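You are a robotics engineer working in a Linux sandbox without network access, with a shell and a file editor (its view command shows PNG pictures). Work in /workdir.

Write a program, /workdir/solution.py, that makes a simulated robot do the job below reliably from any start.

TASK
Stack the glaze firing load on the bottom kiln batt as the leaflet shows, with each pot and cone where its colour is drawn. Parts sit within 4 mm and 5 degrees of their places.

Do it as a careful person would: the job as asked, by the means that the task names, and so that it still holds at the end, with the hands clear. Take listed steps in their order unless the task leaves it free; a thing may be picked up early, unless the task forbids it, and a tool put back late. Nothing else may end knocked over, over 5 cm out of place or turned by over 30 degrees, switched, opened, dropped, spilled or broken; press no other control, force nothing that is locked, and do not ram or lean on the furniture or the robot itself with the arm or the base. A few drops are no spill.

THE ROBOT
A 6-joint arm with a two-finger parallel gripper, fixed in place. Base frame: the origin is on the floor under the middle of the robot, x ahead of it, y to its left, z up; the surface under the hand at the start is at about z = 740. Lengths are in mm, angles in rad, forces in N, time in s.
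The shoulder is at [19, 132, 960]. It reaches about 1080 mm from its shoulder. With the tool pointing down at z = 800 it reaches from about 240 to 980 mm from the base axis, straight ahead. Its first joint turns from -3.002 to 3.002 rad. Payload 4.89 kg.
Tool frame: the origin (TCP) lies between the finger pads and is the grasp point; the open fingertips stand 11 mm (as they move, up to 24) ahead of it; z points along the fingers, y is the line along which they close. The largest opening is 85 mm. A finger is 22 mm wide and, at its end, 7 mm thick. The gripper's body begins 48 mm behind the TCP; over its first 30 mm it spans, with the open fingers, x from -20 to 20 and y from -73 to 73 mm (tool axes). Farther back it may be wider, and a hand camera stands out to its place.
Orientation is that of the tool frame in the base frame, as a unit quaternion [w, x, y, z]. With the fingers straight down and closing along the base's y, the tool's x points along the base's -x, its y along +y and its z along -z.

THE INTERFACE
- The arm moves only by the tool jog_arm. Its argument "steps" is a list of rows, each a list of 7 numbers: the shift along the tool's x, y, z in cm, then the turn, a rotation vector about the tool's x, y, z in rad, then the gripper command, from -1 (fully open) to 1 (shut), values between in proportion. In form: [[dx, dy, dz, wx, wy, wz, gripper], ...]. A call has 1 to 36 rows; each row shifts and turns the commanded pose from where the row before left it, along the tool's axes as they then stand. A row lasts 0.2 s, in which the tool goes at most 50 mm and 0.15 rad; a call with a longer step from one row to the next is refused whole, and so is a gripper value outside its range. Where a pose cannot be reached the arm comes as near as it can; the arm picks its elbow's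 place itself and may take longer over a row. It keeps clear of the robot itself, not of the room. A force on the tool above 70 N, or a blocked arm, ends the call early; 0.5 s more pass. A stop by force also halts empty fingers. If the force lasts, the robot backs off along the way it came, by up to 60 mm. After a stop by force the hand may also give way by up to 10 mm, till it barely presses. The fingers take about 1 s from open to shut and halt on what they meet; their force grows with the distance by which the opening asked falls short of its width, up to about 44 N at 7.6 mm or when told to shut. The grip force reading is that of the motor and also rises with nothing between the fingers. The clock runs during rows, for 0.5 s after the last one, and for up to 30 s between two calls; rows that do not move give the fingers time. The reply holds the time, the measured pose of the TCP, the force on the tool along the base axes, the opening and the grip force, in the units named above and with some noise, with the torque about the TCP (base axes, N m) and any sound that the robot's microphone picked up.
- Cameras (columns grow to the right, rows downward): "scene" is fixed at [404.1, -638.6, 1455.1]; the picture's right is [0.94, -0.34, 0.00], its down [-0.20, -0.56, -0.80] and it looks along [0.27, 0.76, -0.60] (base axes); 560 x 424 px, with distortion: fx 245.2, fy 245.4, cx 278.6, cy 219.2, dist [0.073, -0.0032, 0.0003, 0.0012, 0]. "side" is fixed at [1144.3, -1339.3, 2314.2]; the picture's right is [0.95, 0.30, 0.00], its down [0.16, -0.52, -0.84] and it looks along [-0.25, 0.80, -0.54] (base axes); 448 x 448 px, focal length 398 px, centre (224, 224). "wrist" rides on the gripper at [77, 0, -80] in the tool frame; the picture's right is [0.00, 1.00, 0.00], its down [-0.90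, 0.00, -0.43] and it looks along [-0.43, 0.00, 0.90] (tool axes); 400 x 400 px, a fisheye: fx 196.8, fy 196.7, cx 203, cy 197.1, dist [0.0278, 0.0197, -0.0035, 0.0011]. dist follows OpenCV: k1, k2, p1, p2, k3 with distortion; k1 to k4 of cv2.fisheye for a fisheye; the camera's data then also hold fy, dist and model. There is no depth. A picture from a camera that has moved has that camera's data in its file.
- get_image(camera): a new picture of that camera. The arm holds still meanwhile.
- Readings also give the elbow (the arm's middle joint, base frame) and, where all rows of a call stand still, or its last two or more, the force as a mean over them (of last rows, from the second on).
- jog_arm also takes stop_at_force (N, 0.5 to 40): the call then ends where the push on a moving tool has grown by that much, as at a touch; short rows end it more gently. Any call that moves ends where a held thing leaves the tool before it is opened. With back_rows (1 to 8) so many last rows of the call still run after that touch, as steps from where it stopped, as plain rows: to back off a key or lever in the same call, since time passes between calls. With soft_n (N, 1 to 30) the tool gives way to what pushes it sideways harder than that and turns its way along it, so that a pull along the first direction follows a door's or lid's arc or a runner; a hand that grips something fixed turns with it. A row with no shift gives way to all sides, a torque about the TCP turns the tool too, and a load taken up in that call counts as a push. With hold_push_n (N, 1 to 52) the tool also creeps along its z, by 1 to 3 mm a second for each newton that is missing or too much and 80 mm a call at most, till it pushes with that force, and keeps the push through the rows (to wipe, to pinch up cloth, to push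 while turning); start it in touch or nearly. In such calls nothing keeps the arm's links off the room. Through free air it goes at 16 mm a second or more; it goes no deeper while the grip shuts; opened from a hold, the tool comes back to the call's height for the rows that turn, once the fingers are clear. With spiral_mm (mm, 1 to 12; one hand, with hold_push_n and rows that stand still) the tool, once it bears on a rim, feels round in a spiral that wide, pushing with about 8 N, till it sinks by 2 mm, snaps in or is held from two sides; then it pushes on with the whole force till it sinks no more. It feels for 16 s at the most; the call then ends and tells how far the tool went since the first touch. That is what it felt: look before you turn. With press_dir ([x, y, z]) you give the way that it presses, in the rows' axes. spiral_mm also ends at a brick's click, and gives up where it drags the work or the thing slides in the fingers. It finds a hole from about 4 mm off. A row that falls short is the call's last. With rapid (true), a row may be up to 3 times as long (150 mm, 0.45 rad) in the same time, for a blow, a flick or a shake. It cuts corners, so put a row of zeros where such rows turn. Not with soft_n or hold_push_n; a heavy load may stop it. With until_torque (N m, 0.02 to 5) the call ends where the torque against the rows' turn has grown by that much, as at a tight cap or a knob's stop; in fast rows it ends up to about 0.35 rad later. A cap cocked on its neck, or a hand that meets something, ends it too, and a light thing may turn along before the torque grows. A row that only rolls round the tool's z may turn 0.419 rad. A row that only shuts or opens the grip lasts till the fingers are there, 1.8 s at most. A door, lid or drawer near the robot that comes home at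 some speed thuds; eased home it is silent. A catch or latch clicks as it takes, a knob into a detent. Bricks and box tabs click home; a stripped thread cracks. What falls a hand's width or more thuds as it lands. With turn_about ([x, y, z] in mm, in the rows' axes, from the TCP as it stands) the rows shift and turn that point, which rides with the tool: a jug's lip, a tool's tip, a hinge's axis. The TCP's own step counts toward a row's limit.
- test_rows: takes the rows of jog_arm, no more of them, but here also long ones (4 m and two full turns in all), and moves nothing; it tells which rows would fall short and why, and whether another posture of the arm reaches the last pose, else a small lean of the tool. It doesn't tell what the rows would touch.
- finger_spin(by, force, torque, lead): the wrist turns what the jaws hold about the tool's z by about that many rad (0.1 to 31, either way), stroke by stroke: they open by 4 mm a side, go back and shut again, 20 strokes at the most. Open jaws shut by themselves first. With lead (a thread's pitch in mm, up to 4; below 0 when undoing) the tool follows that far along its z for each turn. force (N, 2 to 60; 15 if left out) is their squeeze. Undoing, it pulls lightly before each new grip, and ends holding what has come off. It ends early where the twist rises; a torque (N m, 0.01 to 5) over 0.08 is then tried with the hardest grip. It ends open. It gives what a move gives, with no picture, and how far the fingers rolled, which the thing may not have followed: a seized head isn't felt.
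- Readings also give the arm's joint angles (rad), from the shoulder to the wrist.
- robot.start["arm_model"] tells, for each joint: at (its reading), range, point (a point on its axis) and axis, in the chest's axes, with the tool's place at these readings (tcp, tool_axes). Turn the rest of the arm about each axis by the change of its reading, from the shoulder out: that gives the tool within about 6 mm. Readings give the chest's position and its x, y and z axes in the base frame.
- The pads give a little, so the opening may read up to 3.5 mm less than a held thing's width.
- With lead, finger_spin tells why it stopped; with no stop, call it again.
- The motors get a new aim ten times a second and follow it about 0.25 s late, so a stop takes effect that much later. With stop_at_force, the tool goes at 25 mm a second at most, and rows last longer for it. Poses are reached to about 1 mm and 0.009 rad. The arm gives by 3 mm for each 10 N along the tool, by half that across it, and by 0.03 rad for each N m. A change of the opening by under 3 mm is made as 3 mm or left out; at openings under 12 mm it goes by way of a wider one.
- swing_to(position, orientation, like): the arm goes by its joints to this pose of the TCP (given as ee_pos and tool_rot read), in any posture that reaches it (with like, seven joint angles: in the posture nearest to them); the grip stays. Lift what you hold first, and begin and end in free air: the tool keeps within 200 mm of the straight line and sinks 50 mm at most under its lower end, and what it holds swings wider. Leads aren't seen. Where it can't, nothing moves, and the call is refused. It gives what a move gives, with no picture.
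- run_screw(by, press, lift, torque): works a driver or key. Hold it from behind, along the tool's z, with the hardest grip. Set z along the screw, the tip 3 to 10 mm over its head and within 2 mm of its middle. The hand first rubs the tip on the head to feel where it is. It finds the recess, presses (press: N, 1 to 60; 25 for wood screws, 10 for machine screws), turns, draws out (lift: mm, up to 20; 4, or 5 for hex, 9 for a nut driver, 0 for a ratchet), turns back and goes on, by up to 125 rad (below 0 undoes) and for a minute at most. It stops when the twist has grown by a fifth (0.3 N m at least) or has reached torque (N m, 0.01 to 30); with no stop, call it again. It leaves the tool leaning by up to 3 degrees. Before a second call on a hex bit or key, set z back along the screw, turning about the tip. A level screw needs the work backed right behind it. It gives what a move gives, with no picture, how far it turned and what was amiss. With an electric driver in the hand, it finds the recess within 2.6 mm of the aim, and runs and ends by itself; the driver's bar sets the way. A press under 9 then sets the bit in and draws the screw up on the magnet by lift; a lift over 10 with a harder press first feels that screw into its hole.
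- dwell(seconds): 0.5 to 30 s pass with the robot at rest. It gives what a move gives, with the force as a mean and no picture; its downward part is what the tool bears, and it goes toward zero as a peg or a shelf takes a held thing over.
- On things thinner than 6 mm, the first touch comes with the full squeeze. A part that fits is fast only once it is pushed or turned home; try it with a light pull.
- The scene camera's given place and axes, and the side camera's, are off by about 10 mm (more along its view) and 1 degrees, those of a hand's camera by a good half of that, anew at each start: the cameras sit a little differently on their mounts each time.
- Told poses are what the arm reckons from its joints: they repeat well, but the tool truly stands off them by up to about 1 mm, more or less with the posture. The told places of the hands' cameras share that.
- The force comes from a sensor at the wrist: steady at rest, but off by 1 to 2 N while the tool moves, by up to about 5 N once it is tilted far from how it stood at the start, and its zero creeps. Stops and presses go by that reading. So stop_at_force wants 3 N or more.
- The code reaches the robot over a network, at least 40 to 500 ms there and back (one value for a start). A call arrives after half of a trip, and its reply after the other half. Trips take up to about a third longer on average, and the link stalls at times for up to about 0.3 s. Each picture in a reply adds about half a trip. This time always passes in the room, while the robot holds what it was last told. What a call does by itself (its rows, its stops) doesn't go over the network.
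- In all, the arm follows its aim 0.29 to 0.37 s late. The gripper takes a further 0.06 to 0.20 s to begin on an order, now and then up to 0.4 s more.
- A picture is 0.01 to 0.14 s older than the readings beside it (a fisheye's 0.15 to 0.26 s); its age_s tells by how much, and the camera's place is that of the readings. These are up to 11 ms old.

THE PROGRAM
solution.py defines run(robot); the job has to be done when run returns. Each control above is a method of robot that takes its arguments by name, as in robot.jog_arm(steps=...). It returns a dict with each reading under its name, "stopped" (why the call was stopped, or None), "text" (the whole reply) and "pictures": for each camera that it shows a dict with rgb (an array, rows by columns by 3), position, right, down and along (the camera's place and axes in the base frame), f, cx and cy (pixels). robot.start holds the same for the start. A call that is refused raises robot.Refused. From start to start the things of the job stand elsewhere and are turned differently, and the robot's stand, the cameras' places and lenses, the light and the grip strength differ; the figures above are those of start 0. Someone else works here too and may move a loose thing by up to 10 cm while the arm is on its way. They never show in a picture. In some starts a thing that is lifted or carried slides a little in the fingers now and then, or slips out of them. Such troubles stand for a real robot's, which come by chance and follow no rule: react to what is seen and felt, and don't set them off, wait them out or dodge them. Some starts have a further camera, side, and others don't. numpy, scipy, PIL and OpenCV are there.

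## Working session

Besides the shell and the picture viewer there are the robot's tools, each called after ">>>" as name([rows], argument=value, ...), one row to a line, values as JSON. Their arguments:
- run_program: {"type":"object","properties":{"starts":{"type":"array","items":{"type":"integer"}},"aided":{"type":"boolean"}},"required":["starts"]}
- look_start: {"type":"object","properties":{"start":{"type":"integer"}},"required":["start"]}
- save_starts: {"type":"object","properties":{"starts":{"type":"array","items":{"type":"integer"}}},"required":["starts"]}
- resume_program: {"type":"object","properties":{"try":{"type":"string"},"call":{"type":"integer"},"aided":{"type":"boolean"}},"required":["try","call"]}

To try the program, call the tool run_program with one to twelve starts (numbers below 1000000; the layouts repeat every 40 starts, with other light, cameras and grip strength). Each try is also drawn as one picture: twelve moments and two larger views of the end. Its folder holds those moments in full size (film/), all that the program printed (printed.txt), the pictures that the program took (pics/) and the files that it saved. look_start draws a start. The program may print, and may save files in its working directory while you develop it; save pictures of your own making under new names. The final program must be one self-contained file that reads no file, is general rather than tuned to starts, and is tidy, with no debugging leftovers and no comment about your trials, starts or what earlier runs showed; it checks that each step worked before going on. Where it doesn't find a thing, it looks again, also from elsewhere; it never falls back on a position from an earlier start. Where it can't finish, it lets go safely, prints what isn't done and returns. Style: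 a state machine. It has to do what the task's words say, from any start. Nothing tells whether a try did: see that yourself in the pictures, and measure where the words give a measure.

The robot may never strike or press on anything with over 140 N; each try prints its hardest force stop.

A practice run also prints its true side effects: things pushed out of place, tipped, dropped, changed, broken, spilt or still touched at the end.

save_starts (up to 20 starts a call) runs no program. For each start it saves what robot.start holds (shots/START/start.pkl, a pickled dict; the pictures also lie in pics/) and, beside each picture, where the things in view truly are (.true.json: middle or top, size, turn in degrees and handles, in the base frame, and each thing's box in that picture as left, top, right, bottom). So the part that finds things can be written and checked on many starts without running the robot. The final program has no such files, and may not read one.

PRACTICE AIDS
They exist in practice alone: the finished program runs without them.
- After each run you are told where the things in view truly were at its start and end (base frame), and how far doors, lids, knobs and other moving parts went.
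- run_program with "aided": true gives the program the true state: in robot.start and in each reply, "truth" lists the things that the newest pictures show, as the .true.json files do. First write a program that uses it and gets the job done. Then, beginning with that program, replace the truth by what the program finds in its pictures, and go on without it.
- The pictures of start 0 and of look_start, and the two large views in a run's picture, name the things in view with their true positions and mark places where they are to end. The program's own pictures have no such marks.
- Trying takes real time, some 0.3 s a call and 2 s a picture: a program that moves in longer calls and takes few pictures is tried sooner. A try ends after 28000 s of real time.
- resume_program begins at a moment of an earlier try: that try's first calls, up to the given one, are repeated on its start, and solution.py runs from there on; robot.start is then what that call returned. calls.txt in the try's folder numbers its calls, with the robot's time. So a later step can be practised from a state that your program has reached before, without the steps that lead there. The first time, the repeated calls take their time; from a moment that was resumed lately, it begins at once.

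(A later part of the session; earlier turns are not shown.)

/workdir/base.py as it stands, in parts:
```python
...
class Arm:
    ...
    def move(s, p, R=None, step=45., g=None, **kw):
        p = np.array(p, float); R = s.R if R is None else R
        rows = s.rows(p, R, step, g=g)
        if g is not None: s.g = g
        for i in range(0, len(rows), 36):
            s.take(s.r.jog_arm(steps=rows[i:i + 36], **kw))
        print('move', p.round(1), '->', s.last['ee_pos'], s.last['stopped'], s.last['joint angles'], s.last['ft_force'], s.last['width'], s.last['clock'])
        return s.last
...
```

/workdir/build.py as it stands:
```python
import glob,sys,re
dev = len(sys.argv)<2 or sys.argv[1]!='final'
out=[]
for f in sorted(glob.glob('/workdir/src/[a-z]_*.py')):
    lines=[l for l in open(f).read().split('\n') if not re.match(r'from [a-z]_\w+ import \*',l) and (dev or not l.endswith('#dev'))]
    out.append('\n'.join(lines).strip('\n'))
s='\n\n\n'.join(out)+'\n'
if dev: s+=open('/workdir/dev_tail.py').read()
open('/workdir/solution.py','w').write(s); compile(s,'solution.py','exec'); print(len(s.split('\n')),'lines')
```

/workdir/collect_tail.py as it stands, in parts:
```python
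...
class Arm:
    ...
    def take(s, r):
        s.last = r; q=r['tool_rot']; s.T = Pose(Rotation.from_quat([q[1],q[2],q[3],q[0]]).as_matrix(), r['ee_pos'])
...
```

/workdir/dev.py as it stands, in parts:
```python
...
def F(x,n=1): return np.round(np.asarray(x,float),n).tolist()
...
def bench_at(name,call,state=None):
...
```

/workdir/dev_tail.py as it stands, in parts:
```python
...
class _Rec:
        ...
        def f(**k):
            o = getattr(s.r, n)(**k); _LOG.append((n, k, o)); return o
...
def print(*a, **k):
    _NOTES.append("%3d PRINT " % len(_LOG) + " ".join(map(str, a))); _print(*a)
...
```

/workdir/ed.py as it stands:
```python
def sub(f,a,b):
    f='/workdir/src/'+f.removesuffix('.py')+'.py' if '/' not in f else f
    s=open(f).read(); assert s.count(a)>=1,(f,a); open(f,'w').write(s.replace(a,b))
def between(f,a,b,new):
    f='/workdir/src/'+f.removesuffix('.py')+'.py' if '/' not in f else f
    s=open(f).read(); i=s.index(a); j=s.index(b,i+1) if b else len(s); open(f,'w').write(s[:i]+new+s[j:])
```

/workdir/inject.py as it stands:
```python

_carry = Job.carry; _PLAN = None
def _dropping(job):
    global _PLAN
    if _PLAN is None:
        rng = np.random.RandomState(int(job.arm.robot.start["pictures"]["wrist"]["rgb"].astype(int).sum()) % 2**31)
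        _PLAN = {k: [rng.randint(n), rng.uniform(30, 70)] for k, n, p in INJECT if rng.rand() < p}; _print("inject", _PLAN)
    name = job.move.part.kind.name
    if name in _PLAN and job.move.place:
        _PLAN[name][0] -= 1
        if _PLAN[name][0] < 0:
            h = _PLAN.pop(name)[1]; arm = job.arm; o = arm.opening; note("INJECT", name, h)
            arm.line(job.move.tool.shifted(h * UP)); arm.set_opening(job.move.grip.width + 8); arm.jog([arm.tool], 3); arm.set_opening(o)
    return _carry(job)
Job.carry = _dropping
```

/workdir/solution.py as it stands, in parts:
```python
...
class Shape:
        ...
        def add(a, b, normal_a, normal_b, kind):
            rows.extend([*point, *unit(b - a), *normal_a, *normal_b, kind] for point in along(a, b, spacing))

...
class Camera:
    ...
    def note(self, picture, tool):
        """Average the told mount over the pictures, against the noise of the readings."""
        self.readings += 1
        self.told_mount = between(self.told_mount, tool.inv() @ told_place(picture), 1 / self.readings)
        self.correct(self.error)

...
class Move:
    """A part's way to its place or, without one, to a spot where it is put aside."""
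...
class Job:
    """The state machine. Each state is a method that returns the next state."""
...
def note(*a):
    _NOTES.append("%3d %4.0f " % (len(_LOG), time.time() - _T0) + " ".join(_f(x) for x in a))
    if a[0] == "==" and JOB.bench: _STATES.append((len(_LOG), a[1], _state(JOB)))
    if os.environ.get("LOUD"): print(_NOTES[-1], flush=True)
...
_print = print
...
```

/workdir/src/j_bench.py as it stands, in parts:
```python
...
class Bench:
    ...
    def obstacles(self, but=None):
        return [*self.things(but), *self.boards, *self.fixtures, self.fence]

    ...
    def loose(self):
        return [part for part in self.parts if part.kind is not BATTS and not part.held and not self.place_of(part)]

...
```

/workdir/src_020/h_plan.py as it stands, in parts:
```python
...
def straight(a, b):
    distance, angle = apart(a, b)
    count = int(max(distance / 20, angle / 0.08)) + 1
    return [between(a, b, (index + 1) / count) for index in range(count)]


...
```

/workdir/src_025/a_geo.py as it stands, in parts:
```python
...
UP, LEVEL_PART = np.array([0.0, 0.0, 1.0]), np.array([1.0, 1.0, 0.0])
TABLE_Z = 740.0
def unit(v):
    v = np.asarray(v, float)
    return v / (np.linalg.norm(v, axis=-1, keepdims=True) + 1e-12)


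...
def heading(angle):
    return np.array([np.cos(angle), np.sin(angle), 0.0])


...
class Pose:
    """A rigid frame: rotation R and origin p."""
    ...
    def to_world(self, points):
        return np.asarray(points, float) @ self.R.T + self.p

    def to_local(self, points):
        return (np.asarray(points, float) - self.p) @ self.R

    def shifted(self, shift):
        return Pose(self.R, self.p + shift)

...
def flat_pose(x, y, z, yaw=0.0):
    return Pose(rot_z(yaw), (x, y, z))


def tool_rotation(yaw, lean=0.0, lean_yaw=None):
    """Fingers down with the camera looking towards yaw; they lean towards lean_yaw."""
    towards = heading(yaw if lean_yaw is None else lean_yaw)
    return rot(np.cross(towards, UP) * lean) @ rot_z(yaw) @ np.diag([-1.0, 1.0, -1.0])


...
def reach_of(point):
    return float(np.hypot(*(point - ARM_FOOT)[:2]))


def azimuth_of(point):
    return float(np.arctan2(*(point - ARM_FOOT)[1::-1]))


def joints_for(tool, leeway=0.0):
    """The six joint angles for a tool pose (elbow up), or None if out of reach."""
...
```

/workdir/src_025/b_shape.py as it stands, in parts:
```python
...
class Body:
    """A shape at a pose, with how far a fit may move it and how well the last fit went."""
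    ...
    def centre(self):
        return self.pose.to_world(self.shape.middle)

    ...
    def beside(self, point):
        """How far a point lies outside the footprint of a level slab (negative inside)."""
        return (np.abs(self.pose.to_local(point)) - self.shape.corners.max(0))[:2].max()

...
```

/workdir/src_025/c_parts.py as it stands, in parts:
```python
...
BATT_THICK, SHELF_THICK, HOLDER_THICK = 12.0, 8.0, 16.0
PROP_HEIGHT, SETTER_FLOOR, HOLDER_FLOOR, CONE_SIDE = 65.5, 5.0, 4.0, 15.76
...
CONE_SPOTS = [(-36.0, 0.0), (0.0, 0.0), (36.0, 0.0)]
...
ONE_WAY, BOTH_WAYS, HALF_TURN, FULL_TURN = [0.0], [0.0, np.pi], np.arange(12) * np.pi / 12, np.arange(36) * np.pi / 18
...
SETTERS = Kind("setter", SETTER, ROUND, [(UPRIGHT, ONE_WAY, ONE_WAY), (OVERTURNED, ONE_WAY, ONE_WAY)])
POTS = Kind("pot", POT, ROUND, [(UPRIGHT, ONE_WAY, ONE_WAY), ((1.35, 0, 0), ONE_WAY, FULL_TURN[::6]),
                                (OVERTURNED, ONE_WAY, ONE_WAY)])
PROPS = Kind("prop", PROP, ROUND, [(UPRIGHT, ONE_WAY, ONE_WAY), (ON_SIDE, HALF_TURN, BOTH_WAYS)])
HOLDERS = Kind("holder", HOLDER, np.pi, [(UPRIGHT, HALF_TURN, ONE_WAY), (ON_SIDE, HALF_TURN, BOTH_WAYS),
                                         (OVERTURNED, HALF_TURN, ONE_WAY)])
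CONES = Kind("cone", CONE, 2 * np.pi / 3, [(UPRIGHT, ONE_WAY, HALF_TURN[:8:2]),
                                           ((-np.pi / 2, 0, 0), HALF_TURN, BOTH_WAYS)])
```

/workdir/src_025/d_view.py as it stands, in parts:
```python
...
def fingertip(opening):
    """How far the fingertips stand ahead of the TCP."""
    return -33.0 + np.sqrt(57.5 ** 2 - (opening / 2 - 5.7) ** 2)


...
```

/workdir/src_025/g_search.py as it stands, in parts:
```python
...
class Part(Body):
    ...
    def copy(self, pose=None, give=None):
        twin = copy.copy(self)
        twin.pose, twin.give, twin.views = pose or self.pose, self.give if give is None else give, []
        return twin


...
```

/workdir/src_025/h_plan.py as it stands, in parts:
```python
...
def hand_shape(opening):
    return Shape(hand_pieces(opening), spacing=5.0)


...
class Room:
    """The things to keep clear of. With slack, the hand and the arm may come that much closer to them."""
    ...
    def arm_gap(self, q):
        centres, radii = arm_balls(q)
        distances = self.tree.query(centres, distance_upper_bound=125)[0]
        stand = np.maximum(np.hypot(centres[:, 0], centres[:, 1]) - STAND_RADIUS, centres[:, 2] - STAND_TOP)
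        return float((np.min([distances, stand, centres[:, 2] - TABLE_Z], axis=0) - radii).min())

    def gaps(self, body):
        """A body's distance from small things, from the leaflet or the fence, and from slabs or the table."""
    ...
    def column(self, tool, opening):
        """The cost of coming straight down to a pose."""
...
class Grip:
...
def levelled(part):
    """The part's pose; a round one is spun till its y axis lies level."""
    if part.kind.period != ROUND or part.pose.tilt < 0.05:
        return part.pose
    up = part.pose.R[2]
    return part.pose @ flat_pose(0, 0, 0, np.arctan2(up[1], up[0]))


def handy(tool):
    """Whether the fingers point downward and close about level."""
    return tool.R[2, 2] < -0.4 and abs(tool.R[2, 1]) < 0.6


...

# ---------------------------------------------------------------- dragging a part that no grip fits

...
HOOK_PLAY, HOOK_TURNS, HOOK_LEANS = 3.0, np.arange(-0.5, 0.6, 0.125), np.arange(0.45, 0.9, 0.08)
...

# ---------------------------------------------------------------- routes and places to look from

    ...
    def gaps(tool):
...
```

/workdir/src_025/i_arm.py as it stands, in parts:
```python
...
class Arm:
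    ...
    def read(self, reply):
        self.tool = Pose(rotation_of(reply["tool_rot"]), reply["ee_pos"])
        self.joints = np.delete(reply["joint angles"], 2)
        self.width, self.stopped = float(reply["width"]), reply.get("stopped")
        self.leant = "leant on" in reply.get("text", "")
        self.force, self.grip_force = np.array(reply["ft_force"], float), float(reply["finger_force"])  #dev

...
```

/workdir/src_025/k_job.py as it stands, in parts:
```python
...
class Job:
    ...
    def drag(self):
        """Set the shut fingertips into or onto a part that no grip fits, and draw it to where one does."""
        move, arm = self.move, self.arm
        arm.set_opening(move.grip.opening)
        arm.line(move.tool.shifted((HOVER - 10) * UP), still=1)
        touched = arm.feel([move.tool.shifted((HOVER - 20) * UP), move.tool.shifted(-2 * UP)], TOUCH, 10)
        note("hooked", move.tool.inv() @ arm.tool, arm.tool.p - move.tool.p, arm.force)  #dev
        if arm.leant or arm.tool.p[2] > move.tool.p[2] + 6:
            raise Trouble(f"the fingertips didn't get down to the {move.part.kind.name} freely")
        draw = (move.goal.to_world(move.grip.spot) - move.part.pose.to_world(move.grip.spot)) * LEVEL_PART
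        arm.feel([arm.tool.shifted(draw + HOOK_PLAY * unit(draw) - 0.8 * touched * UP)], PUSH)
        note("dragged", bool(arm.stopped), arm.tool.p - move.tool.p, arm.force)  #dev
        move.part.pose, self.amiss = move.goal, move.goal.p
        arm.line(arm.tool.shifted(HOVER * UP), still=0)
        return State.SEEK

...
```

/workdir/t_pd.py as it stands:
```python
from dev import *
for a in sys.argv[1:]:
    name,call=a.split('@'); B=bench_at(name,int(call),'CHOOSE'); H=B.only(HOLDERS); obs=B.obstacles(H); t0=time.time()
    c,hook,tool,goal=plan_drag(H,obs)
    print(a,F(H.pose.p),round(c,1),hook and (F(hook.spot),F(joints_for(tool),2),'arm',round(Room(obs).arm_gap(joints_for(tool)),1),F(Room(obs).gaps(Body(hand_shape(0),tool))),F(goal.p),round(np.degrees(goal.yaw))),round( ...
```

```bash
cd /workdir && cat ed.py && python - <<'E'
from ed import *
import re
s=open('src/h_plan.py').read()
a=s.index('# ---------------------------------------------------------------- dragging a part that no grip fits')
b=s.index('# ---------------------------------------------------------------- routes and places to look from')
new='''# ---------------------------------------------------------------- sliding a part that no grip fits

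# The shut fingertips in a part's hollow, on its top or behind it. They come down at spot, given in the part's frame,
# go down by press from the touch, and move by play before the part follows.
Hook = namedtuple("Hook", "spot press play opening hold", defaults=(0.8, 3.0, 1.0, None))
HOOK_TURNS, HOOK_LEANS, PUSH_PLAY = np.arange(-0.5, 0.6, 0.125), np.arange(0.45, 0.9, 0.08), 5.0
DRAW_TURNS = np.radians([0, 25, -25, 50, -50, 75, -75, 100, -100])
DRAW_LENGTHS = (12, 20, 30, 40, 55, 70, 90, 115, 140)


def lies(part):
    return part.kind in (POTS, PROPS, CONES) and abs(part.pose.R[2, 2]) < 0.5


def hook_spots(part, x, out):
    """The points to set the fingertips on, with their costs; on a holder they lie by the hole at x."""
    pose, up = part.pose, part.pose.R[:, 2]
    if part.kind is SETTERS:
        return [(0.0, pose.p + SETTER_FLOOR * up - 10 * out), (1.0, pose.p + 10.8 * up - 23 * out)]
    hole = pose.to_world((x, 0, HOLDER_THICK))
    return [(0.0, hole - 5 * up), (1.0, hole - 2 * up - 4.5 * out), (1.6, hole + x / 2.9 * pose.R[:, 0])]


def pulls(part):
    """Ways to draw a setter or the holder towards the robot: where along it, the hooks and the directions."""
    for x, _ in CONE_SPOTS[::2] if part.kind is HOLDERS else CONE_SPOTS[1:2]:
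        out, hooks = azimuth_of(part.pose.to_world((x, 0, 0))), []
        for (cost, spot), turn, lean, back in product(hook_spots(part, x, heading(out)), HOOK_TURNS, HOOK_LEANS,
                                                      BOTH_WAYS):
            R = tool_rotation(out + turn + back, lean, out + turn)
            edge = R @ (-11 * np.sign(R[2, 0]), 0, fingertip(0))
            hooks.append((cost + abs(turn) + abs(lean - 0.6), Hook(part.pose.to_local(spot)), Pose(R, spot - edge)))
        yield x, hooks, [(0.4 * abs(turn), -heading(out + turn)) for turn in DRAW_TURNS]


def pushes(part):
    """The same for pushing a lying part along its axis. A cone doesn't roll, so it may also be pushed sideways."""
    skin, axis = part.pose.to_world(part.shape.skin) - part.centre, np.arctan2(*part.pose.R[1::-1, 2])
    for yaw in axis + np.arange(0, 4, 1 if part.kind is CONES else 2) * np.pi / 2:
        way, hooks = heading(yaw), []
        behind = np.array([*part.centre[:2], part.bottom]) + ((skin @ way).min() - 11 - PUSH_PLAY) * way
        for aside, lean, back in product((0, 5, -5), (0.0, 0.25, 0.5), BOTH_WAYS):
            spot, R = behind + aside * np.cross(UP, way), tool_rotation(yaw + back, lean, azimuth_of(behind))
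            tip = R @ (0, 0, fingertip(0)) - (np.abs(R[2, :2]) @ (11, 8) + 2) * UP
            hooks.append((abs(aside) / 5 + lean, Hook(part.pose.to_local(spot), -1.0, PUSH_PLAY), Pose(R, spot - tip)))
        yield 0.0, hooks, [(0.0, way)]


def trailed(pose, x, draw, length):
    """Where a part gets to when it is drawn by its middle, or at x; then it trails like a cart of that length."""
    if not x:
        return pose.shifted(draw)
    for _ in range(10):
        hook = pose.to_world((x, 0, 0)) + draw / 10
        axis = np.sign(x) * (hook - pose.to_world((x - np.sign(x) * length, 0, 0)))
        pose = flat_pose(*hook, np.arctan2(axis[1], axis[0])) @ flat_pose(-x, 0, 0)
    return pose


def hardness(part, room):
    """A quick measure of how hard it is to take a part. Where no grip fits, it goes by the reach."""
    best, pose = 8 + max(reach_of(part.pose.p) - 850, 0) / 10, levelled(part)
    for grip in (rough_grips_for if part.kind is CONES else grips_for)(part.kind)[::2]:
        tool = pose @ grip.approach
        if grip.cost < best and handy(tool) and abs(tool.R[2, 1]) < 0.3:
            best = min(best, grip.cost + room.tightness(tool, grip.opening))
    return best


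def plan_drag(part, others):
    """The cheapest way to slide a part to where it is easier to take. Returns (cost, hook, tool at the part, goal)."""
    room, options, best = Room(others), [], (np.inf, None, None, None)
    if not (lies(part) or (part.kind in (HOLDERS, SETTERS) and part.pose.tilt < 0.5)):
        return best
    foot = part.bottom if lies(part) else part.pose.p[2]
    under = [slab for slab in room.slabs if slab.beside(part.centre) < 30 and abs(slab.top - foot) < 6]
    floor = max((slab.top for slab in under), default=TABLE_Z)
    start = part.pose if lies(part) else flat_pose(*part.pose.p[:2], floor, part.pose.yaw)
    landing, higher = Room([*others, part]) if lies(part) else room, Room([one for one in others if one.top > foot + 5])

    def margins(pose):
        """From small things, from the leaflet, from slabs, and of the part's middle from the edge of its slab."""
        body = Body(part.shape, pose.shifted(3 * UP))
        return *room.gaps(body), max((-slab.beside(body.centre) for slab in under), default=40.0)

    needed = np.minimum((14, 14, 1, 35), np.subtract(margins(start), 1))
    for x, hooks, ways in (pushes if lies(part) else pulls)(part):
        hooks = [(cost, landing.column(tool, 0), hook, tool) for cost, hook, tool in hooks]
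        hooks = sorted((hook for hook in hooks if hook[1] < np.inf), key=lambda hook: sum(hook[:2]))
        for cost, way in ways if hooks else []:
            for length in DRAW_LENGTHS:
                goal, *extremes = (trailed(start, x, length * way, cart) for cart in (130, 85, 900))
                if np.any(np.min([margins(pose) for pose in extremes], axis=0) < needed):
                    break
                free = min(higher.tree.query(pose.to_world(part.shape.skin))[0].min() for pose in extremes)
                pushed = max(-np.sign(x) * length * way @ start.R[:, 0] - 20, 0)
                extra = length / 40 + pushed / 20 + 8 * np.exp(-free / 12) + hardness(part.copy(goal), room)
                options.append((cost + extra, hooks, length * way, goal))
    for extra, hooks, draw, goal in sorted(options, key=cost_of):
        for cost, tightness, hook, tool in hooks:
            if extra + cost + 2 * tightness < best[0]:
                end = tool.shifted(draw + hook.play * unit(draw))
                way = [room.tightness(pose, 0) for pose in straight(tool, end)]
                cost += 2 * max(tightness, *way, room.column(end, 0))
                best = min(best, (extra + cost, hook, tool, goal), key=cost_of)
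    return best


'''
open('src/h_plan.py','w').write(s[:a]+new+s[b:])
sub('k_job','"""Set the shut fingertips into or onto a part that no grip fits, and draw it to where one does."""','"""With the shut fingertips, draw or push a part that no grip fits to where one does."""')
sub('k_job','draw + HOOK_PLAY * unit(draw) - 0.8 * touched * UP','draw + move.grip.play * unit(draw) - touched * move.grip.press * UP')
E
export OMP_NUM_THREADS=1 OPENBLAS_NUM_THREADS=1; python t_pd.py 023_start1178@216
cat > t_push.py <<'E'
from dev import *
for a in sys.argv[1:]:
    name,call=a.split('@'); B=bench_at(name,int(call),'CHOOSE'); t0=time.time()
    H=[p for p in B.loose() if lies(p)][0]; obs=B.obstacles(H)
    c,hook,tool,goal=plan_drag(H,obs)
    print(a,H.kind.name,F(H.centre),round(c,1),hook and (F(hook.spot),'lean',round(180-np.degrees(tool.tilt)),F(Room(obs).gaps(Body(hand_shape(0),tool))),'by',F(goal.p-H.pose.p),round(hardness(H.copy(goal),Room(obs)),1)),round(time.time()-t0),flush=True)
E
timeout 500 python t_push.py 026_start2113@322 026_start2113@387 026_start2089@390 026_start2089@452 026_start2102@343 026_start2102@356 026_start2102@398 026_start2102@495 026_start2093@336
```

```text
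def sub(f,a,b):
    f='/workdir/src/'+f.removesuffix('.py')+'.py' if '/' not in f else f
    s=open(f).read(); assert s.count(a)>=1,(f,a); open(f,'w').write(s.replace(a,b))
def between(f,a,b,new):
    f='/workdir/src/'+f.removesuffix('.py')+'.py' if '/' not in f else f
    s=open(f).read(); i=s.index(a); j=s.index(b,i+1) if b else len(s); open(f,'w').write(s[:i]+new+s[j:])
023_start1178@216 [437.4, 946.9, 749.0] 8.1 ([48.4, -0.0, 16.0], [1.07, 1.23, 0.79, 2.62, 1.49, -0.12], 'arm', 12.8, [16.7, 40.0, 16.0], [457.7, 912.4, 749.0], -140) 4
026_start2113@322 cone [803.7, 260.0, 755.8] 9.1 ([-0.0, 4.6, 74.0], 'lean', 0, [40.0, 40.0, 2.0], 'by', [-24.7, 65.5, 0.0], np.float64(2.6)) 3
026_start2113@387 cone [814.9, 257.5, 755.8] 19.8 ([-0.0, 4.6, 74.0], 'lean', 0, [38.5, 40.0, 2.0], 'by', [0.0, 12.0, 0.0], 8.0) 5
026_start2089@390 cone [848.4, 514.2, 755.8] inf None 0
026_start2089@452 cone [848.4, 512.1, 755.8] inf None 0
026_start2102@343 cone [858.9, 334.1, 763.0] inf None 1
026_start2102@356 cone [827.6, 342.3, 755.8] 12.7 ([-0.0, 4.6, 74.0], 'lean', 0, [40.0, 40.0, 2.0], 'by', [0.8, 40.0, 0.0], np.float64(2.8)) 5
026_start2102@398 cone [819.4, 353.9, 755.8] 13.5 ([23.9, 4.6, 29.0], 'lean', 29, [40.0, 40.0, 2.0], 'by', [11.9, 1.2, 0.0], np.float64(4.2)) 4
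026_start2102@495 cone [799.4, 360.4, 755.8] 13.2 ([0.0, 4.6, 74.0], 'lean', 29, [40.0, 40.0, 2.0], 'by', [14.5, 13.8, 0.0], np.float64(2.7)) 2
026_start2093@336 cone [563.8, -151.8, 755.8] 12.1 ([-5.0, 4.6, -16.0], 'lean', 0, [40.0, 40.0, 2.0], 'by', [-3.0, 11.6, 0.0], np.float64(2.8)) 1
```

```bash
cd /workdir && export OMP_NUM_THREADS=1 OPENBLAS_NUM_THREADS=1; cat > t.py <<'E'
from dev import *
for a in ['026_start2089@390','026_start2102@343','026_start2113@387']:
    name,call=a.split('@'); B=bench_at(name,int(call),'CHOOSE')
    H=[p for p in B.loose() if lies(p)][0]; obs=B.obstacles(H); room=Room(obs+[H]); print(a,F(H.centre),reach_of(H.centre),H.bottom,F(Room(obs).gaps(Body(H.shape,H.pose.shifted(3*UP)))),[(F(f.pose.p),round(np.degrees(f.pose.yaw))) for f in B.fixtures+B.boards])
    for x,hooks,ways in pushes(H):
        print(' way',F(ways[0][1],2))
        for c,h,tool in hooks[:6:2]+hooks[8:12:2]+hooks[14::2]:
            q=joints_for(tool); print('   ',round(c,2),q is not None and round(room.arm_gap(q),1),F(room.gaps(Body(hand_shape(0),tool))),room.column(tool,0))
E
python t.py
```

```text
026_start2089@390 [848.4, 514.2, 755.8] 941.2427597430604 748.9995554432022 [40.0, 40.0, 0.8] [([709.6, 432.8, 769.2], 95), ([824.2, 442.2, 749.0], -85), ([801.5, -123.6, 740.0], 89), ([784.5, 438.6, 740.0], 95)]
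 way [0.19, 0.98, 0.0]
    0.0 -10.6 [5.0, 40.0, -4.4] inf
    0.25 57.4 [4.4, 40.0, -4.3] inf
    0.5 35.7 [4.3, 40.0, -4.1] inf
    1.25 56.6 [4.6, 40.0, -5.4] inf
    1.5 35.7 [4.8, 40.0, -4.6] inf
    1.25 58.4 [4.5, 40.0, -2.1] inf
    1.5 35.7 [3.9, 40.0, -2.7] inf
 way [-0.98, 0.19, 0.0]
    0.0 False [5.0, 40.0, 2.0] inf
    0.25 9.6 [5.5, 40.0, 2.0] 2.6100134013695535
    0.5 43.1 [6.2, 40.0, 2.0] 1.336575725131486
    1.25 15.4 [5.5, 40.0, 2.0] 2.1377015249862903
    1.5 45.4 [6.1, 40.0, 2.0] 1.3592457090342245
    1.25 3.4 [5.5, 40.0, 2.0] 3.7917095560770155
    1.5 40.9 [6.1, 40.0, 2.0] 1.3635252060017613
 way [-0.19, -0.98, 0.0]
    0.0 False [5.0, 40.0, 2.0] inf
    0.25 -20.0 [4.2, 40.0, 2.0] inf
    0.5 28.5 [4.0, 40.0, 2.0] 2.6602170461405383
    1.25 -29.4 [4.1, 40.0, 2.0] inf
    1.5 27.2 [3.7, 40.0, 2.0] 2.9449695333657213
    1.25 -11.6 [4.3, 40.0, 2.0] inf
    1.5 29.9 [4.3, 40.0, 2.0] 2.4046850494549754
 way [0.98, -0.19, 0.0]
    0.0 False [5.0, 40.0, -4.7] inf
    0.25 47.6 [5.9, 40.0, -5.3] inf
    0.5 34.1 [7.3, 40.0, -4.8] inf
    1.25 44.7 [5.4, 40.0, -3.5] inf
    1.5 34.1 [6.0, 40.0, -3.3] inf
    1.25 50.4 [5.9, 40.0, -5.3] inf
    1.5 34.2 [6.9, 40.0, -4.8] inf
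026_start2102@343 [858.9, 334.1, 763.0] 865.9466887741319 755.5650619750041 [40.0, 40.0, -1.2] [([737.5, 299.7, 769.4], 89), ([852.3, 296.9, 749.0], 89), ([788.8, -278.5, 740.0], -90), ([812.2, 297.8, 740.0], -91)]
 way [-0.14, -0.99, 0.0]
    0.0 20.7 [5.0, 40.0, -2.4] inf
    0.25 72.0 [3.6, 40.0, -2.4] inf
    0.5 68.7 [2.9, 40.0, -2.4] inf
    1.25 72.0 [3.6, 40.0, -2.4] inf
    1.5 68.8 [2.6, 40.0, -2.4] inf
    1.25 72.0 [3.7, 40.0, -2.4] inf
    1.5 68.6 [3.1, 40.0, -2.4] inf
 way [0.99, -0.14, 0.0]
    0.0 72.0 [5.0, 40.0, -2.4] inf
    0.25 62.2 [6.0, 40.0, 1.5] 1.4340342072798338
    0.5 44.1 [8.1, 40.0, 3.2] 0.6210319515221285
    1.25 60.9 [5.7, 40.0, 1.3] 1.579800031091539
    1.5 41.9 [7.8, 40.0, 3.2] 0.6595974254497278
    1.25 63.8 [6.1, 40.0, 1.6] 1.3308269442293204
    1.5 46.6 [8.1, 40.0, 3.2] 0.6342582093193981
 way [0.14, 0.99, 0.0]
    0.0 72.0 [5.0, 40.0, -2.4] inf
    0.25 62.5 [4.6, 40.0, -2.4] inf
    0.5 47.4 [4.3, 40.0, -2.4] inf
    1.25 62.7 [4.6, 40.0, -2.0] inf
    1.5 48.0 [4.7, 40.0, -1.6] inf
    1.25 62.2 [4.7, 40.0, -2.4] inf
    1.5 47.0 [4.0, 40.0, -2.4] inf
 way [-0.99, 0.14, 0.0]
    0.0 17.8 [5.0, 40.0, 3.3] 2.302983441455711
    0.25 72.0 [5.8, 40.0, 3.1] 1.537873103743064
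    0.5 72.0 [7.1, 40.0, 3.8] 1.018431399617075
    1.25 72.0 [5.8, 40.0, 2.5] 1.5213923539680725
    1.5 72.0 [7.4, 40.0, 3.1] 0.9536608130156294
    1.25 72.0 [5.7, 40.0, 3.7] 1.5605231286593875
    1.5 72.0 [6.9, 40.0, 3.8] 1.0957506715055747
026_start2113@387 [814.9, 257.5, 755.8] 797.560486274395 748.9991430981667 [40.0, 40.0, -4.7] [([715.7, 329.9, 769.1], 90), ([830.7, 329.8, 749.0], -90), ([790.5, -229.9, 740.0], 90), ([791.0, 329.6, 740.0], 90)]
 way [-0.0, -1.0, 0.0]
    0.0 72.0 [5.0, 40.0, -4.4] inf
    0.25 56.8 [4.1, 40.0, -5.3] inf
    0.5 19.4 [3.6, 40.0, -2.8] inf
    1.25 54.2 [4.1, 40.0, -5.3] inf
    1.5 17.8 [3.4, 40.0, -4.6] inf
    1.25 64.6 [4.2, 40.0, -1.0] inf
    1.5 21.2 [3.8, 40.0, -0.7] inf
 way [1.0, -0.0, 0.0]
    0.0 63.1 [5.0, 40.0, -3.8] inf
    0.25 50.3 [6.7, 40.0, -4.5] inf
    0.5 22.8 [8.8, 40.0, -5.0] inf
    1.25 50.1 [6.3, 40.0, -4.3] inf
    1.5 22.9 [8.4, 40.0, -4.8] inf
    1.25 50.7 [6.6, 40.0, -4.9] inf
    1.5 22.8 [9.1, 40.0, -4.8] inf
 way [0.0, 1.0, 0.0]
    0.0 17.9 [5.0, 40.0, 2.0] 2.1313557608175207
    0.25 -3.9 [4.8, 40.0, 2.2] inf
    0.5 -27.9 [4.5, 40.0, 2.4] inf
    1.25 -7.5 [4.8, 40.0, 2.2] inf
    1.5 -26.9 [4.7, 40.0, 2.4] inf
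    1.25 -1.7 [4.8, 40.0, 2.2] inf
    1.5 -23.3 [4.4, 40.0, 2.4] inf
 way [-1.0, 0.0, 0.0]
    0.0 False [5.0, 40.0, -5.3] inf
    0.25 False [5.8, 40.0, -5.5] inf
    0.5 False [7.1, 40.0, -5.3] inf
    1.25 False [5.8, 40.0, -5.5] inf
    1.5 False [7.3, 40.0, -5.3] inf
    1.25 False [5.8, 40.0, -5.5] inf
    1.5 False [6.9, 40.0, -5.3] inf
```

```bash
cd /workdir && export OMP_NUM_THREADS=1 OPENBLAS_NUM_THREADS=1; python - <<'E'
from ed import *
between('h_plan','        for aside, lean, back in product((0, 5, -5)','def trailed','''        for aside, rise, lean, back in product((0, 5, -5), (0, 5), (0.0, 0.25, 0.5), BOTH_WAYS):
            spot = behind + aside * np.cross(UP, way) + rise * UP
            R = tool_rotation(yaw + back, lean, azimuth_of(spot))
            tip = R @ (0, 0, fingertip(0)) - (np.abs(R[2, :2]) @ (11, 8) + 2) * UP
            hook = Hook(part.pose.to_local(spot), -1.0, PUSH_PLAY)
            hooks.append(((abs(aside) + rise) / 5 + lean, hook, Pose(R, spot - tip)))
        yield 0.0, hooks, [(2 * abs(turn), heading(yaw + turn)) for turn in (0.0, 0.35, -0.35)]


''')
E
timeout 500 python t_push.py 026_start2113@322 026_start2113@387 026_start2089@390 026_start2089@452 026_start2102@343 026_start2102@356 026_start2102@398 026_start2102@495 026_start2093@336; (timeout 400 python t_fall.py pot 1 40 > f_pot.txt &  timeout 400 python t_fall.py prop 1 40 > f_prop.txt; wait); grep -hv direct f_pot.txt f_prop.txt | cut -c1-190
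```

```text
026_start2113@322 cone [803.7, 260.0, 755.8] 9.1 ([-0.0, 4.6, 74.0], 'lean', 0, [40.0, 40.0, 2.0], 'by', [-24.7, 65.5, 0.0], np.float64(2.6)) 3
026_start2113@387 cone [814.9, 257.5, 755.8] 11.3 ([-0.0, -0.4, 74.0], 'lean', 0, [39.4, 40.0, 7.0], 'by', [-30.7, 84.6, 0.0], np.float64(2.6)) 9
026_start2089@390 cone [848.4, 514.2, 755.8] 13.6 ([0.0, -0.4, 74.0], 'lean', 29, [40.0, 40.0, 7.0], 'by', [22.8, -138.1, 0.0], np.float64(2.9)) 2
026_start2089@452 cone [848.4, 512.1, 755.8] 15.0 ([0.0, -0.4, 74.0], 'lean', 29, [40.0, 40.0, 7.0], 'by', [18.4, -138.8, 0.0], np.float64(3.5)) 2
026_start2102@343 cone [858.9, 334.1, 763.0] 7.4 ([-23.6, -1.1, 29.0], 'lean', 29, [40.0, 40.0, 4.6], 'by', [-11.9, 1.7, 0.0], np.float64(4.1)) 3
026_start2102@356 cone [827.6, 342.3, 755.8] 9.7 ([-0.0, 4.5, -16.0], 'lean', 0, [40.0, 40.0, 2.0], 'by', [-19.9, -51.3, 0.0], np.float64(2.6)) 7
026_start2102@398 cone [819.4, 353.9, 755.8] 12.4 ([5.0, -0.4, 74.0], 'lean', 29, [40.0, 40.0, 7.0], 'by', [4.9, 19.4, 0.0], np.float64(2.8)) 5
026_start2102@495 cone [799.4, 360.4, 755.8] 12.8 ([0.0, -0.4, 74.0], 'lean', 29, [40.0, 40.0, 7.0], 'by', [14.5, 13.8, 0.0], np.float64(2.7)) 7
026_start2093@336 cone [563.8, -151.8, 755.8] 6.4 ([23.9, -0.4, 29.0], 'lean', 29, [40.0, 40.0, 1.3], 'by', [-29.1, -7.4, 0.0], np.float64(2.6)) 3
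18 aside 020_start1095 87 area [-161.0, -377.0, 769.0] axis -142.0 tilt 77.0 reach 931 gaps [40.0, 40.0, 2.0] 12s
20 aside 020_start1088 112 area [-427.0, -221.0, 769.0] axis -110.0 tilt 77.0 reach 851 gaps [40.0, 40.0, 2.0] 11s
26 aside 023_start1169 99 area [-302.0, -364.0, 769.0] axis -129.0 tilt 77.0 reach 833 gaps [40.0, 40.0, 2.0] 13s
28 drag 021_start1141 236 area [-141.0, -263.0, 760.0] axis -63.0 tilt 77.0 reach 745 gaps [40.0, 40.0, 2.0] 9s [16.0, -139.0, 0.0] 166.0 then 1.3
31 aside 021_start1155 113 area [-413.0, -91.0, 760.0] axis 56.0 tilt 77.0 reach 709 gaps [17.0, 40.0, 2.0] 13s
32 drag 021_start1146 88 area [-349.0, -181.0, 769.0] axis -140.0 tilt 77.0 reach 816 gaps [1.0, 40.0, 2.0] 14s [20.0, 35.0, 0.0] 180.0 then 1.7
0 aside 020_start1106 143 area [-190.0, -56.0, 762.0] axis 109.0 tilt 90.0 reach 640 gaps [40.0, 24.0, 2.0] 15s
1 aside 021_start1128 125 area [-52.0, -140.0, 765.0] axis -153.0 tilt 90.0 reach 719 gaps [7.0, 40.0, 2.0] 18s
3 aside 020_start1101 125 area [4.0, -162.0, 765.0] axis 87.0 tilt 90.0 reach 680 gaps [21.0, 40.0, 2.0] 20s
4 aside 021_start1141 144 area [-333.0, 124.0, 753.0] axis 124.0 tilt 90.0 reach 370 gaps [40.0, 40.0, 2.0] 19s
6 aside 021_start1186 137 area [-155.0, -176.0, 753.0] axis 59.0 tilt 90.0 reach 743 gaps [40.0, 40.0, 2.0] 14s
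7 aside 023_start1168 153 area [-199.0, -88.0, 762.0] axis 114.0 tilt 90.0 reach 666 gaps [40.0, 40.0, 2.0] 16s
11 aside 023_start1185 140 area [-194.0, -111.0, 762.0] axis -168.0 tilt 90.0 reach 637 gaps [30.0, 40.0, 2.0] 18s
14 drag 023_start1184 156 area [-147.0, -202.0, 753.0] axis 79.0 tilt 90.0 reach 724 gaps [15.0, 40.0, 2.0] 14s [2.0, -12.0, 0.0] 180.0 then 8.0
15 aside 020_start1083 161 area [110.0, -240.0, 765.0] axis 125.0 tilt 90.0 reach 797 gaps [21.0, 40.0, 2.0] 11s
16 aside 021_start1141 126 area [73.0, -75.0, 753.0] axis 153.0 tilt 90.0 reach 627 gaps [40.0, 40.0, 2.0] 16s
18 aside 020_start1095 126 area [-97.0, -177.0, 753.0] axis 134.0 tilt 90.0 reach 728 gaps [40.0, 40.0, 2.0] 18s
19 aside 019_start1046 141 area [-182.0, -156.0, 762.0] axis 63.0 tilt 90.0 reach 650 gaps [6.0, 40.0, 2.0] 14s
20 rough 020_start1088 140 area [-330.0, -27.0, 753.0] axis -1.0 tilt 90.0 reach 635 gaps [40.0, 40.0, 2.0] 15s
22 rough 019_start1043 139 area [-70.0, -104.0, 765.0] axis -101.0 tilt 90.0 reach 635 gaps [5.0, 40.0, 2.0] 22s
24 aside 019_start1042 125 area [5.0, -74.0, 753.0] axis 58.0 tilt 90.0 reach 616 gaps [40.0, 40.0, 2.0] 19s
25 rough 021_start1131 143 area [-290.0, -178.0, 762.0] axis 114.0 tilt 90.0 reach 709 gaps [15.0, 40.0, 2.0] 24s
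27 aside 023_start1181 174 area [-380.0, -49.0, 753.0] axis 26.0 tilt 90.0 reach 552 gaps [40.0, 40.0, 2.0] 16s
32 aside 021_start1146 127 area [-146.0, -97.0, 753.0] axis 125.0 tilt 90.0 reach 663 gaps [40.0, 40.0, 2.0] 15s
35 aside 019_start1069 159 area [-198.0, -97.0, 753.0] axis -158.0 tilt 90.0 reach 622 gaps [36.0, 40.0, 2.0] 14s
37 aside 019_start1046 157 area [-74.0, -157.0, 753.0] axis 67.0 tilt 90.0 reach 643 gaps [25.0, 40.0, 2.0] 20s
```

```bash
cd /workdir && export OMP_NUM_THREADS=1 OPENBLAS_NUM_THREADS=1; DRAW=1 python t_fall.py prop 1 40 14; cat f_prop.txt | wc -l; grep -c direct f_prop.txt
```

```text
40
20
```

View /workdir/v/fall_prop_1_14.png

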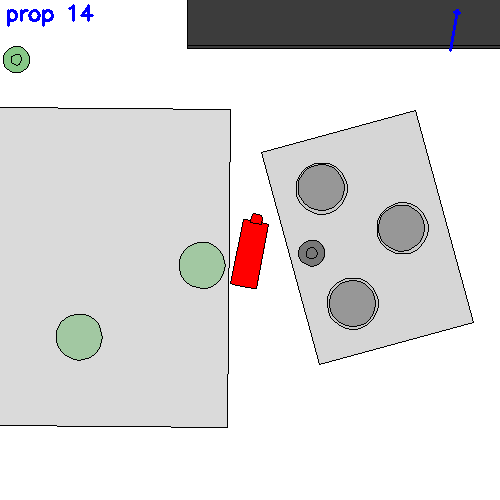

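```bash
cd /workdir && export OMP_NUM_THREADS=1 OPENBLAS_NUM_THREADS=1; python - <<'E'
from ed import *
between('h_plan','def pushes(part)','def trailed','''def pushes(part):
    """The same for pushing a lying part along its axis. A cone doesn't roll, so it may also be pushed sideways."""
    skin, axis = part.pose.to_world(part.shape.skin) - part.centre, np.arctan2(*part.pose.R[1::-1, 2])
    for yaw in axis + QUARTERS[::1 if part.kind is CONES else 2]:
        way, hooks = heading(yaw), []
        rear = np.array([*part.centre[:2], part.bottom]) + (skin @ way).min() * way
        for aside, rise, lean, turn in product((0, 5, -5), (0, 5), (0.0, 0.25, 0.5), QUARTERS):
            play = 5 + 5 * abs(np.sin(turn))
            spot = rear - (11 + play) * way + aside * np.cross(UP, way) + rise * UP
            R = tool_rotation(yaw + turn, lean, azimuth_of(spot))
            tip = R @ (0, 0, fingertip(0)) - (np.abs(R[2, :2]) @ (11, 8) + 2) * UP
            hook = Hook(part.pose.to_local(spot), -1.0, play)
            hooks.append(((abs(aside) + rise + play) / 5 + lean, hook, Pose(R, spot - tip)))
        yield 0.0, hooks, [(2 * abs(turn), heading(yaw + turn)) for turn in PUSH_TURNS]


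''')
sub('h_plan','''HOOK_TURNS, HOOK_LEANS, PUSH_PLAY = np.arange(-0.5, 0.6, 0.125), np.arange(0.45, 0.9, 0.08), 5.0
DRAW_TURNS = np.radians([0, 25, -25, 50, -50, 75, -75, 100, -100])
''','''HOOK_TURNS, HOOK_LEANS, QUARTERS = np.arange(-0.5, 0.6, 0.125), np.arange(0.45, 0.9, 0.08), np.arange(4) * np.pi / 2
DRAW_TURNS, PUSH_TURNS = np.radians(np.arange(-100, 101, 25)), np.radians(np.arange(-20, 21, 10))
''')
E
python t_fall.py prop 1 40 14; python t_fall.py pot 1 40 28 32;  timeout 400 python t_push.py 026_start2113@322 026_start2089@390 026_start2102@343 026_start2102@356 026_start2102@495
```

```text
14 drag 023_start1184 156 area [-147.0, -202.0, 753.0] axis 79.0 tilt 90.0 reach 724 gaps [15.0, 40.0, 2.0] 23s [21.0, -138.0, 0.0] 180.0 then 1.9
28 drag 021_start1141 236 area [-141.0, -263.0, 760.0] axis -63.0 tilt 77.0 reach 745 gaps [40.0, 40.0, 2.0] 18s [17.0, -139.0, 0.0] 166.0 then 1.3
32 drag 021_start1146 88 area [-349.0, -181.0, 769.0] axis -140.0 tilt 77.0 reach 816 gaps [1.0, 40.0, 2.0] 22s [26.0, 31.0, 0.0] 180.0 then 1.6
026_start2113@322 cone [803.7, 260.0, 755.8] 9.6 ([-0.0, -0.4, 79.0], 'lean', 14, [40.0, 40.0, 7.0], 'by', [-24.7, 65.5, 0.0], np.float64(2.6)) 9
026_start2089@390 cone [848.4, 514.2, 755.8] 12.4 ([0.0, 4.6, 79.0], 'lean', 29, [40.0, 40.0, 2.0], 'by', [22.7, -138.2, 0.0], np.float64(2.9)) 3
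026_start2102@343 cone [858.9, 334.1, 763.0] 7.7 ([-0.1, -0.2, -21.1], 'lean', 14, [40.0, 40.0, 4.2], 'by', [-6.2, -19.0, 0.0], np.float64(2.9)) 9
026_start2102@356 cone [827.6, 342.3, 755.8] 9.4 ([-5.0, 4.5, -21.0], 'lean', 0, [40.0, 40.0, 2.0], 'by', [-19.9, -51.3, 0.0], np.float64(2.6)) 16
026_start2102@495 cone [799.4, 360.4, 755.8] 10.7 ([-5.0, -0.5, -21.0], 'lean', 29, [40.0, 40.0, 4.3], 'by', [-31.2, -62.6, 0.0], np.float64(2.6)) 20
```

```bash
cd /workdir && export OMP_NUM_THREADS=1 OPENBLAS_NUM_THREADS=1; (timeout 560 python t_fall.py prop 2 70 > f_prop.txt &  timeout 560 python t_fall.py holder 2 70 > f_hold.txt; wait); wc -l f_prop.txt f_hold.txt; grep -h "NONE\|drag\|rough" f_prop.txt f_hold.txt | cut -c1-190
```

```text
   40 f_prop.txt
   70 f_hold.txt
  110 total
0 rough 023_start1178 147 area [-167.0, -17.0, 753.0] axis -9.0 tilt 90.0 reach 604 gaps [40.0, 3.0, 2.0] 20s
8 rough 021_start1128 125 area [-292.0, -23.0, 753.0] axis 174.0 tilt 90.0 reach 622 gaps [40.0, 40.0, 2.0] 17s
23 rough 021_start1156 143 area [44.0, -200.0, 765.0] axis 141.0 tilt 90.0 reach 791 gaps [8.0, 40.0, 2.0] 27s
28 rough 020_start1083 127 area [-59.0, -74.0, 753.0] axis -166.0 tilt 90.0 reach 603 gaps [37.0, 40.0, 2.0] 26s
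29 rough 019_start1044 125 area [145.0, -167.0, 765.0] axis 159.0 tilt 90.0 reach 683 gaps [1.0, 40.0, 2.0] 34s
32 NONE 021_start1131 125 area [-33.0, -321.0, 765.0] axis -106.0 tilt 90.0 reach 852 gaps [15.0, 40.0, 2.0] 40s
12 NONE 021_start1138 241 area [141.0, -453.0, 748.0] axis 0.0 tilt 0.0 reach 1028 gaps [40.0, 40.0, 2.0] 4s
26 rough 020_start1095 232 area [299.0, -366.0, 757.0] axis 0.0 tilt 0.0 reach 993 gaps [40.0, 40.0, 2.0] 38s
30 drag 020_start1083 237 area [311.0, -316.0, 757.0] axis 0.0 tilt 0.0 reach 941 gaps [40.0, 40.0, 2.0] 21s [-24.0, 1.0, 0.0] 154.0 then 0.7
31 drag 019_start1042 236 area [340.0, -288.0, 757.0] axis 0.0 tilt 0.0 reach 948 gaps [17.0, 40.0, 2.0] 10s [10.0, 6.0, 0.0] 154.0 then 17.8
34 drag 019_start1043 344 area [-5.0, -190.0, 834.0] axis 0.0 tilt 0.0 reach 727 gaps [4.0, 40.0, 2.0] 27s [-30.0, 3.0, 0.0] 150.0 then 4.4
40 drag 021_start1141 393 area [-7.0, -231.0, 834.0] axis 0.0 tilt 0.0 reach 741 gaps [13.0, 40.0, 2.0] 18s [-3.0, 11.0, 0.0] 145.0 then 8.0
42 drag 020_start1095 232 area [256.0, -371.0, 757.0] axis 0.0 tilt 0.0 reach 982 gaps [40.0, 40.0, 2.0] 40s [-21.0, 6.0, -0.0] 150.0 then 2.2
46 drag 019_start1043 344 area [58.0, -245.0, 834.0] axis 0.0 tilt 0.0 reach 792 gaps [1.0, 40.0, 2.0] 28s [54.0, 8.0, 0.0] 136.0 then 1.0
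47 drag 019_start1046 289 area [43.0, -275.0, 834.0] axis 0.0 tilt 0.0 reach 772 gaps [4.0, 40.0, 2.0] 44s [-10.0, 22.0, 0.0] 136.0 then 2.7
49 drag 021_start1155 238 area [221.0, -351.0, 757.0] axis 0.0 tilt 0.0 reach 945 gaps [40.0, 40.0, 2.0] 15s [8.0, 29.0, 0.0] 154.0 then 2.4
51 drag 019_start1055 318 area [-11.0, -314.0, 834.0] axis 0.0 tilt 0.0 reach 869 gaps [5.0, 40.0, 2.0] 97s [11.0, 3.0, 0.0] 154.0 then 9.7
62 NONE 023_start1185 332 area [56.0, -280.0, 760.0] axis 0.0 tilt 0.0 reach 792 gaps [3.0, 40.0, 2.0] 29s
63 rough 020_start1095 232 area [275.0, -371.0, 757.0] axis 0.0 tilt 0.0 reach 989 gaps [40.0, 40.0, 2.0] 58s
```

```bash
cd /workdir; export OMP_NUM_THREADS=1 OPENBLAS_NUM_THREADS=1; DRAW=1 python t_fall.py prop 2 70 32; DRAW=1 python t_fall.py holder 2 70 31; python - <<'E'
import cv2,numpy as np
cv2.imwrite('v/a.png',np.hstack([cv2.imread('v/fall_prop_2_32.png'),cv2.imread('v/fall_holder_2_31.png')]))
E
```

```text
(no output)
```

View /workdir/v/a.png

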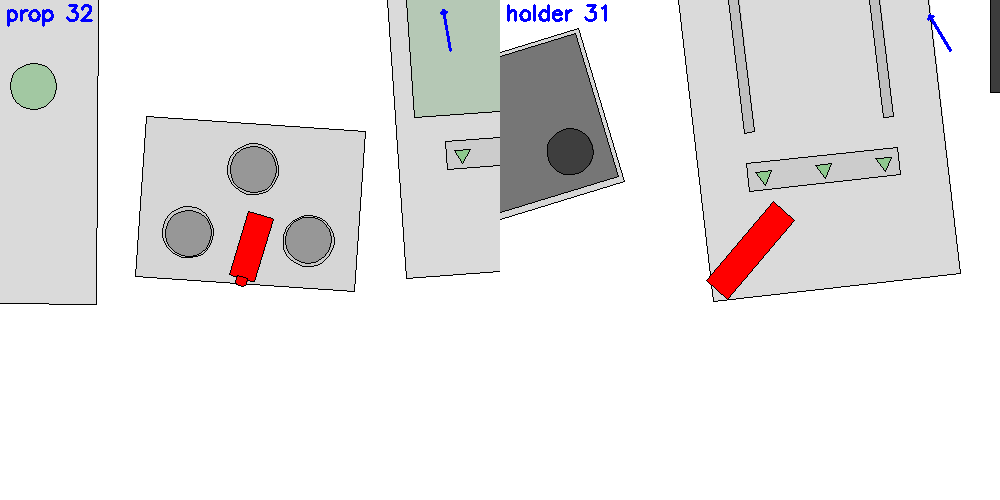

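```bash
cd /workdir && cat > force.py <<'E'

_direct = Job.direct_move; _FORCED = set()
def _forcing(job, pairs):
    global DRAW_LENGTHS
    for place, part in sorted(pairs, key=lambda pair: -reach_of(pair[1].centre)):
        name, others = part.kind.name, job.bench.obstacles(part)
        if name in ("pot", "prop") and lies(part) and name not in _FORCED:
            old, DRAW_LENGTHS = DRAW_LENGTHS, (30, 40, 55)
            _FORCED.add(name); cost, *plan = plan_drag(part, others); DRAW_LENGTHS = old
            _print("forced push", name, round(cost, 1)); note("FORCED push", name, cost, part.pose, plan[2], plan[1])
            if cost < np.inf: return Move(part, None, *plan)
    return _direct(job, pairs)
Job.direct_move = _forcing
E
python build.py final && python lint.py | grep -v "method Job"; cp -r src src_027; python build.py && echo 'INJECT = [("setter", 3, 0.4), ("prop", 3, 0.6), ("holder", 1, 0.4), ("cone", 3, 0.4)]' >> solution.py && cat inject.py force.py >> solution.py && python -c "compile(open('solution.py').read(),'s','exec')"
```

```text
2507 lines
unused global run
undefined set()
2587 lines
```

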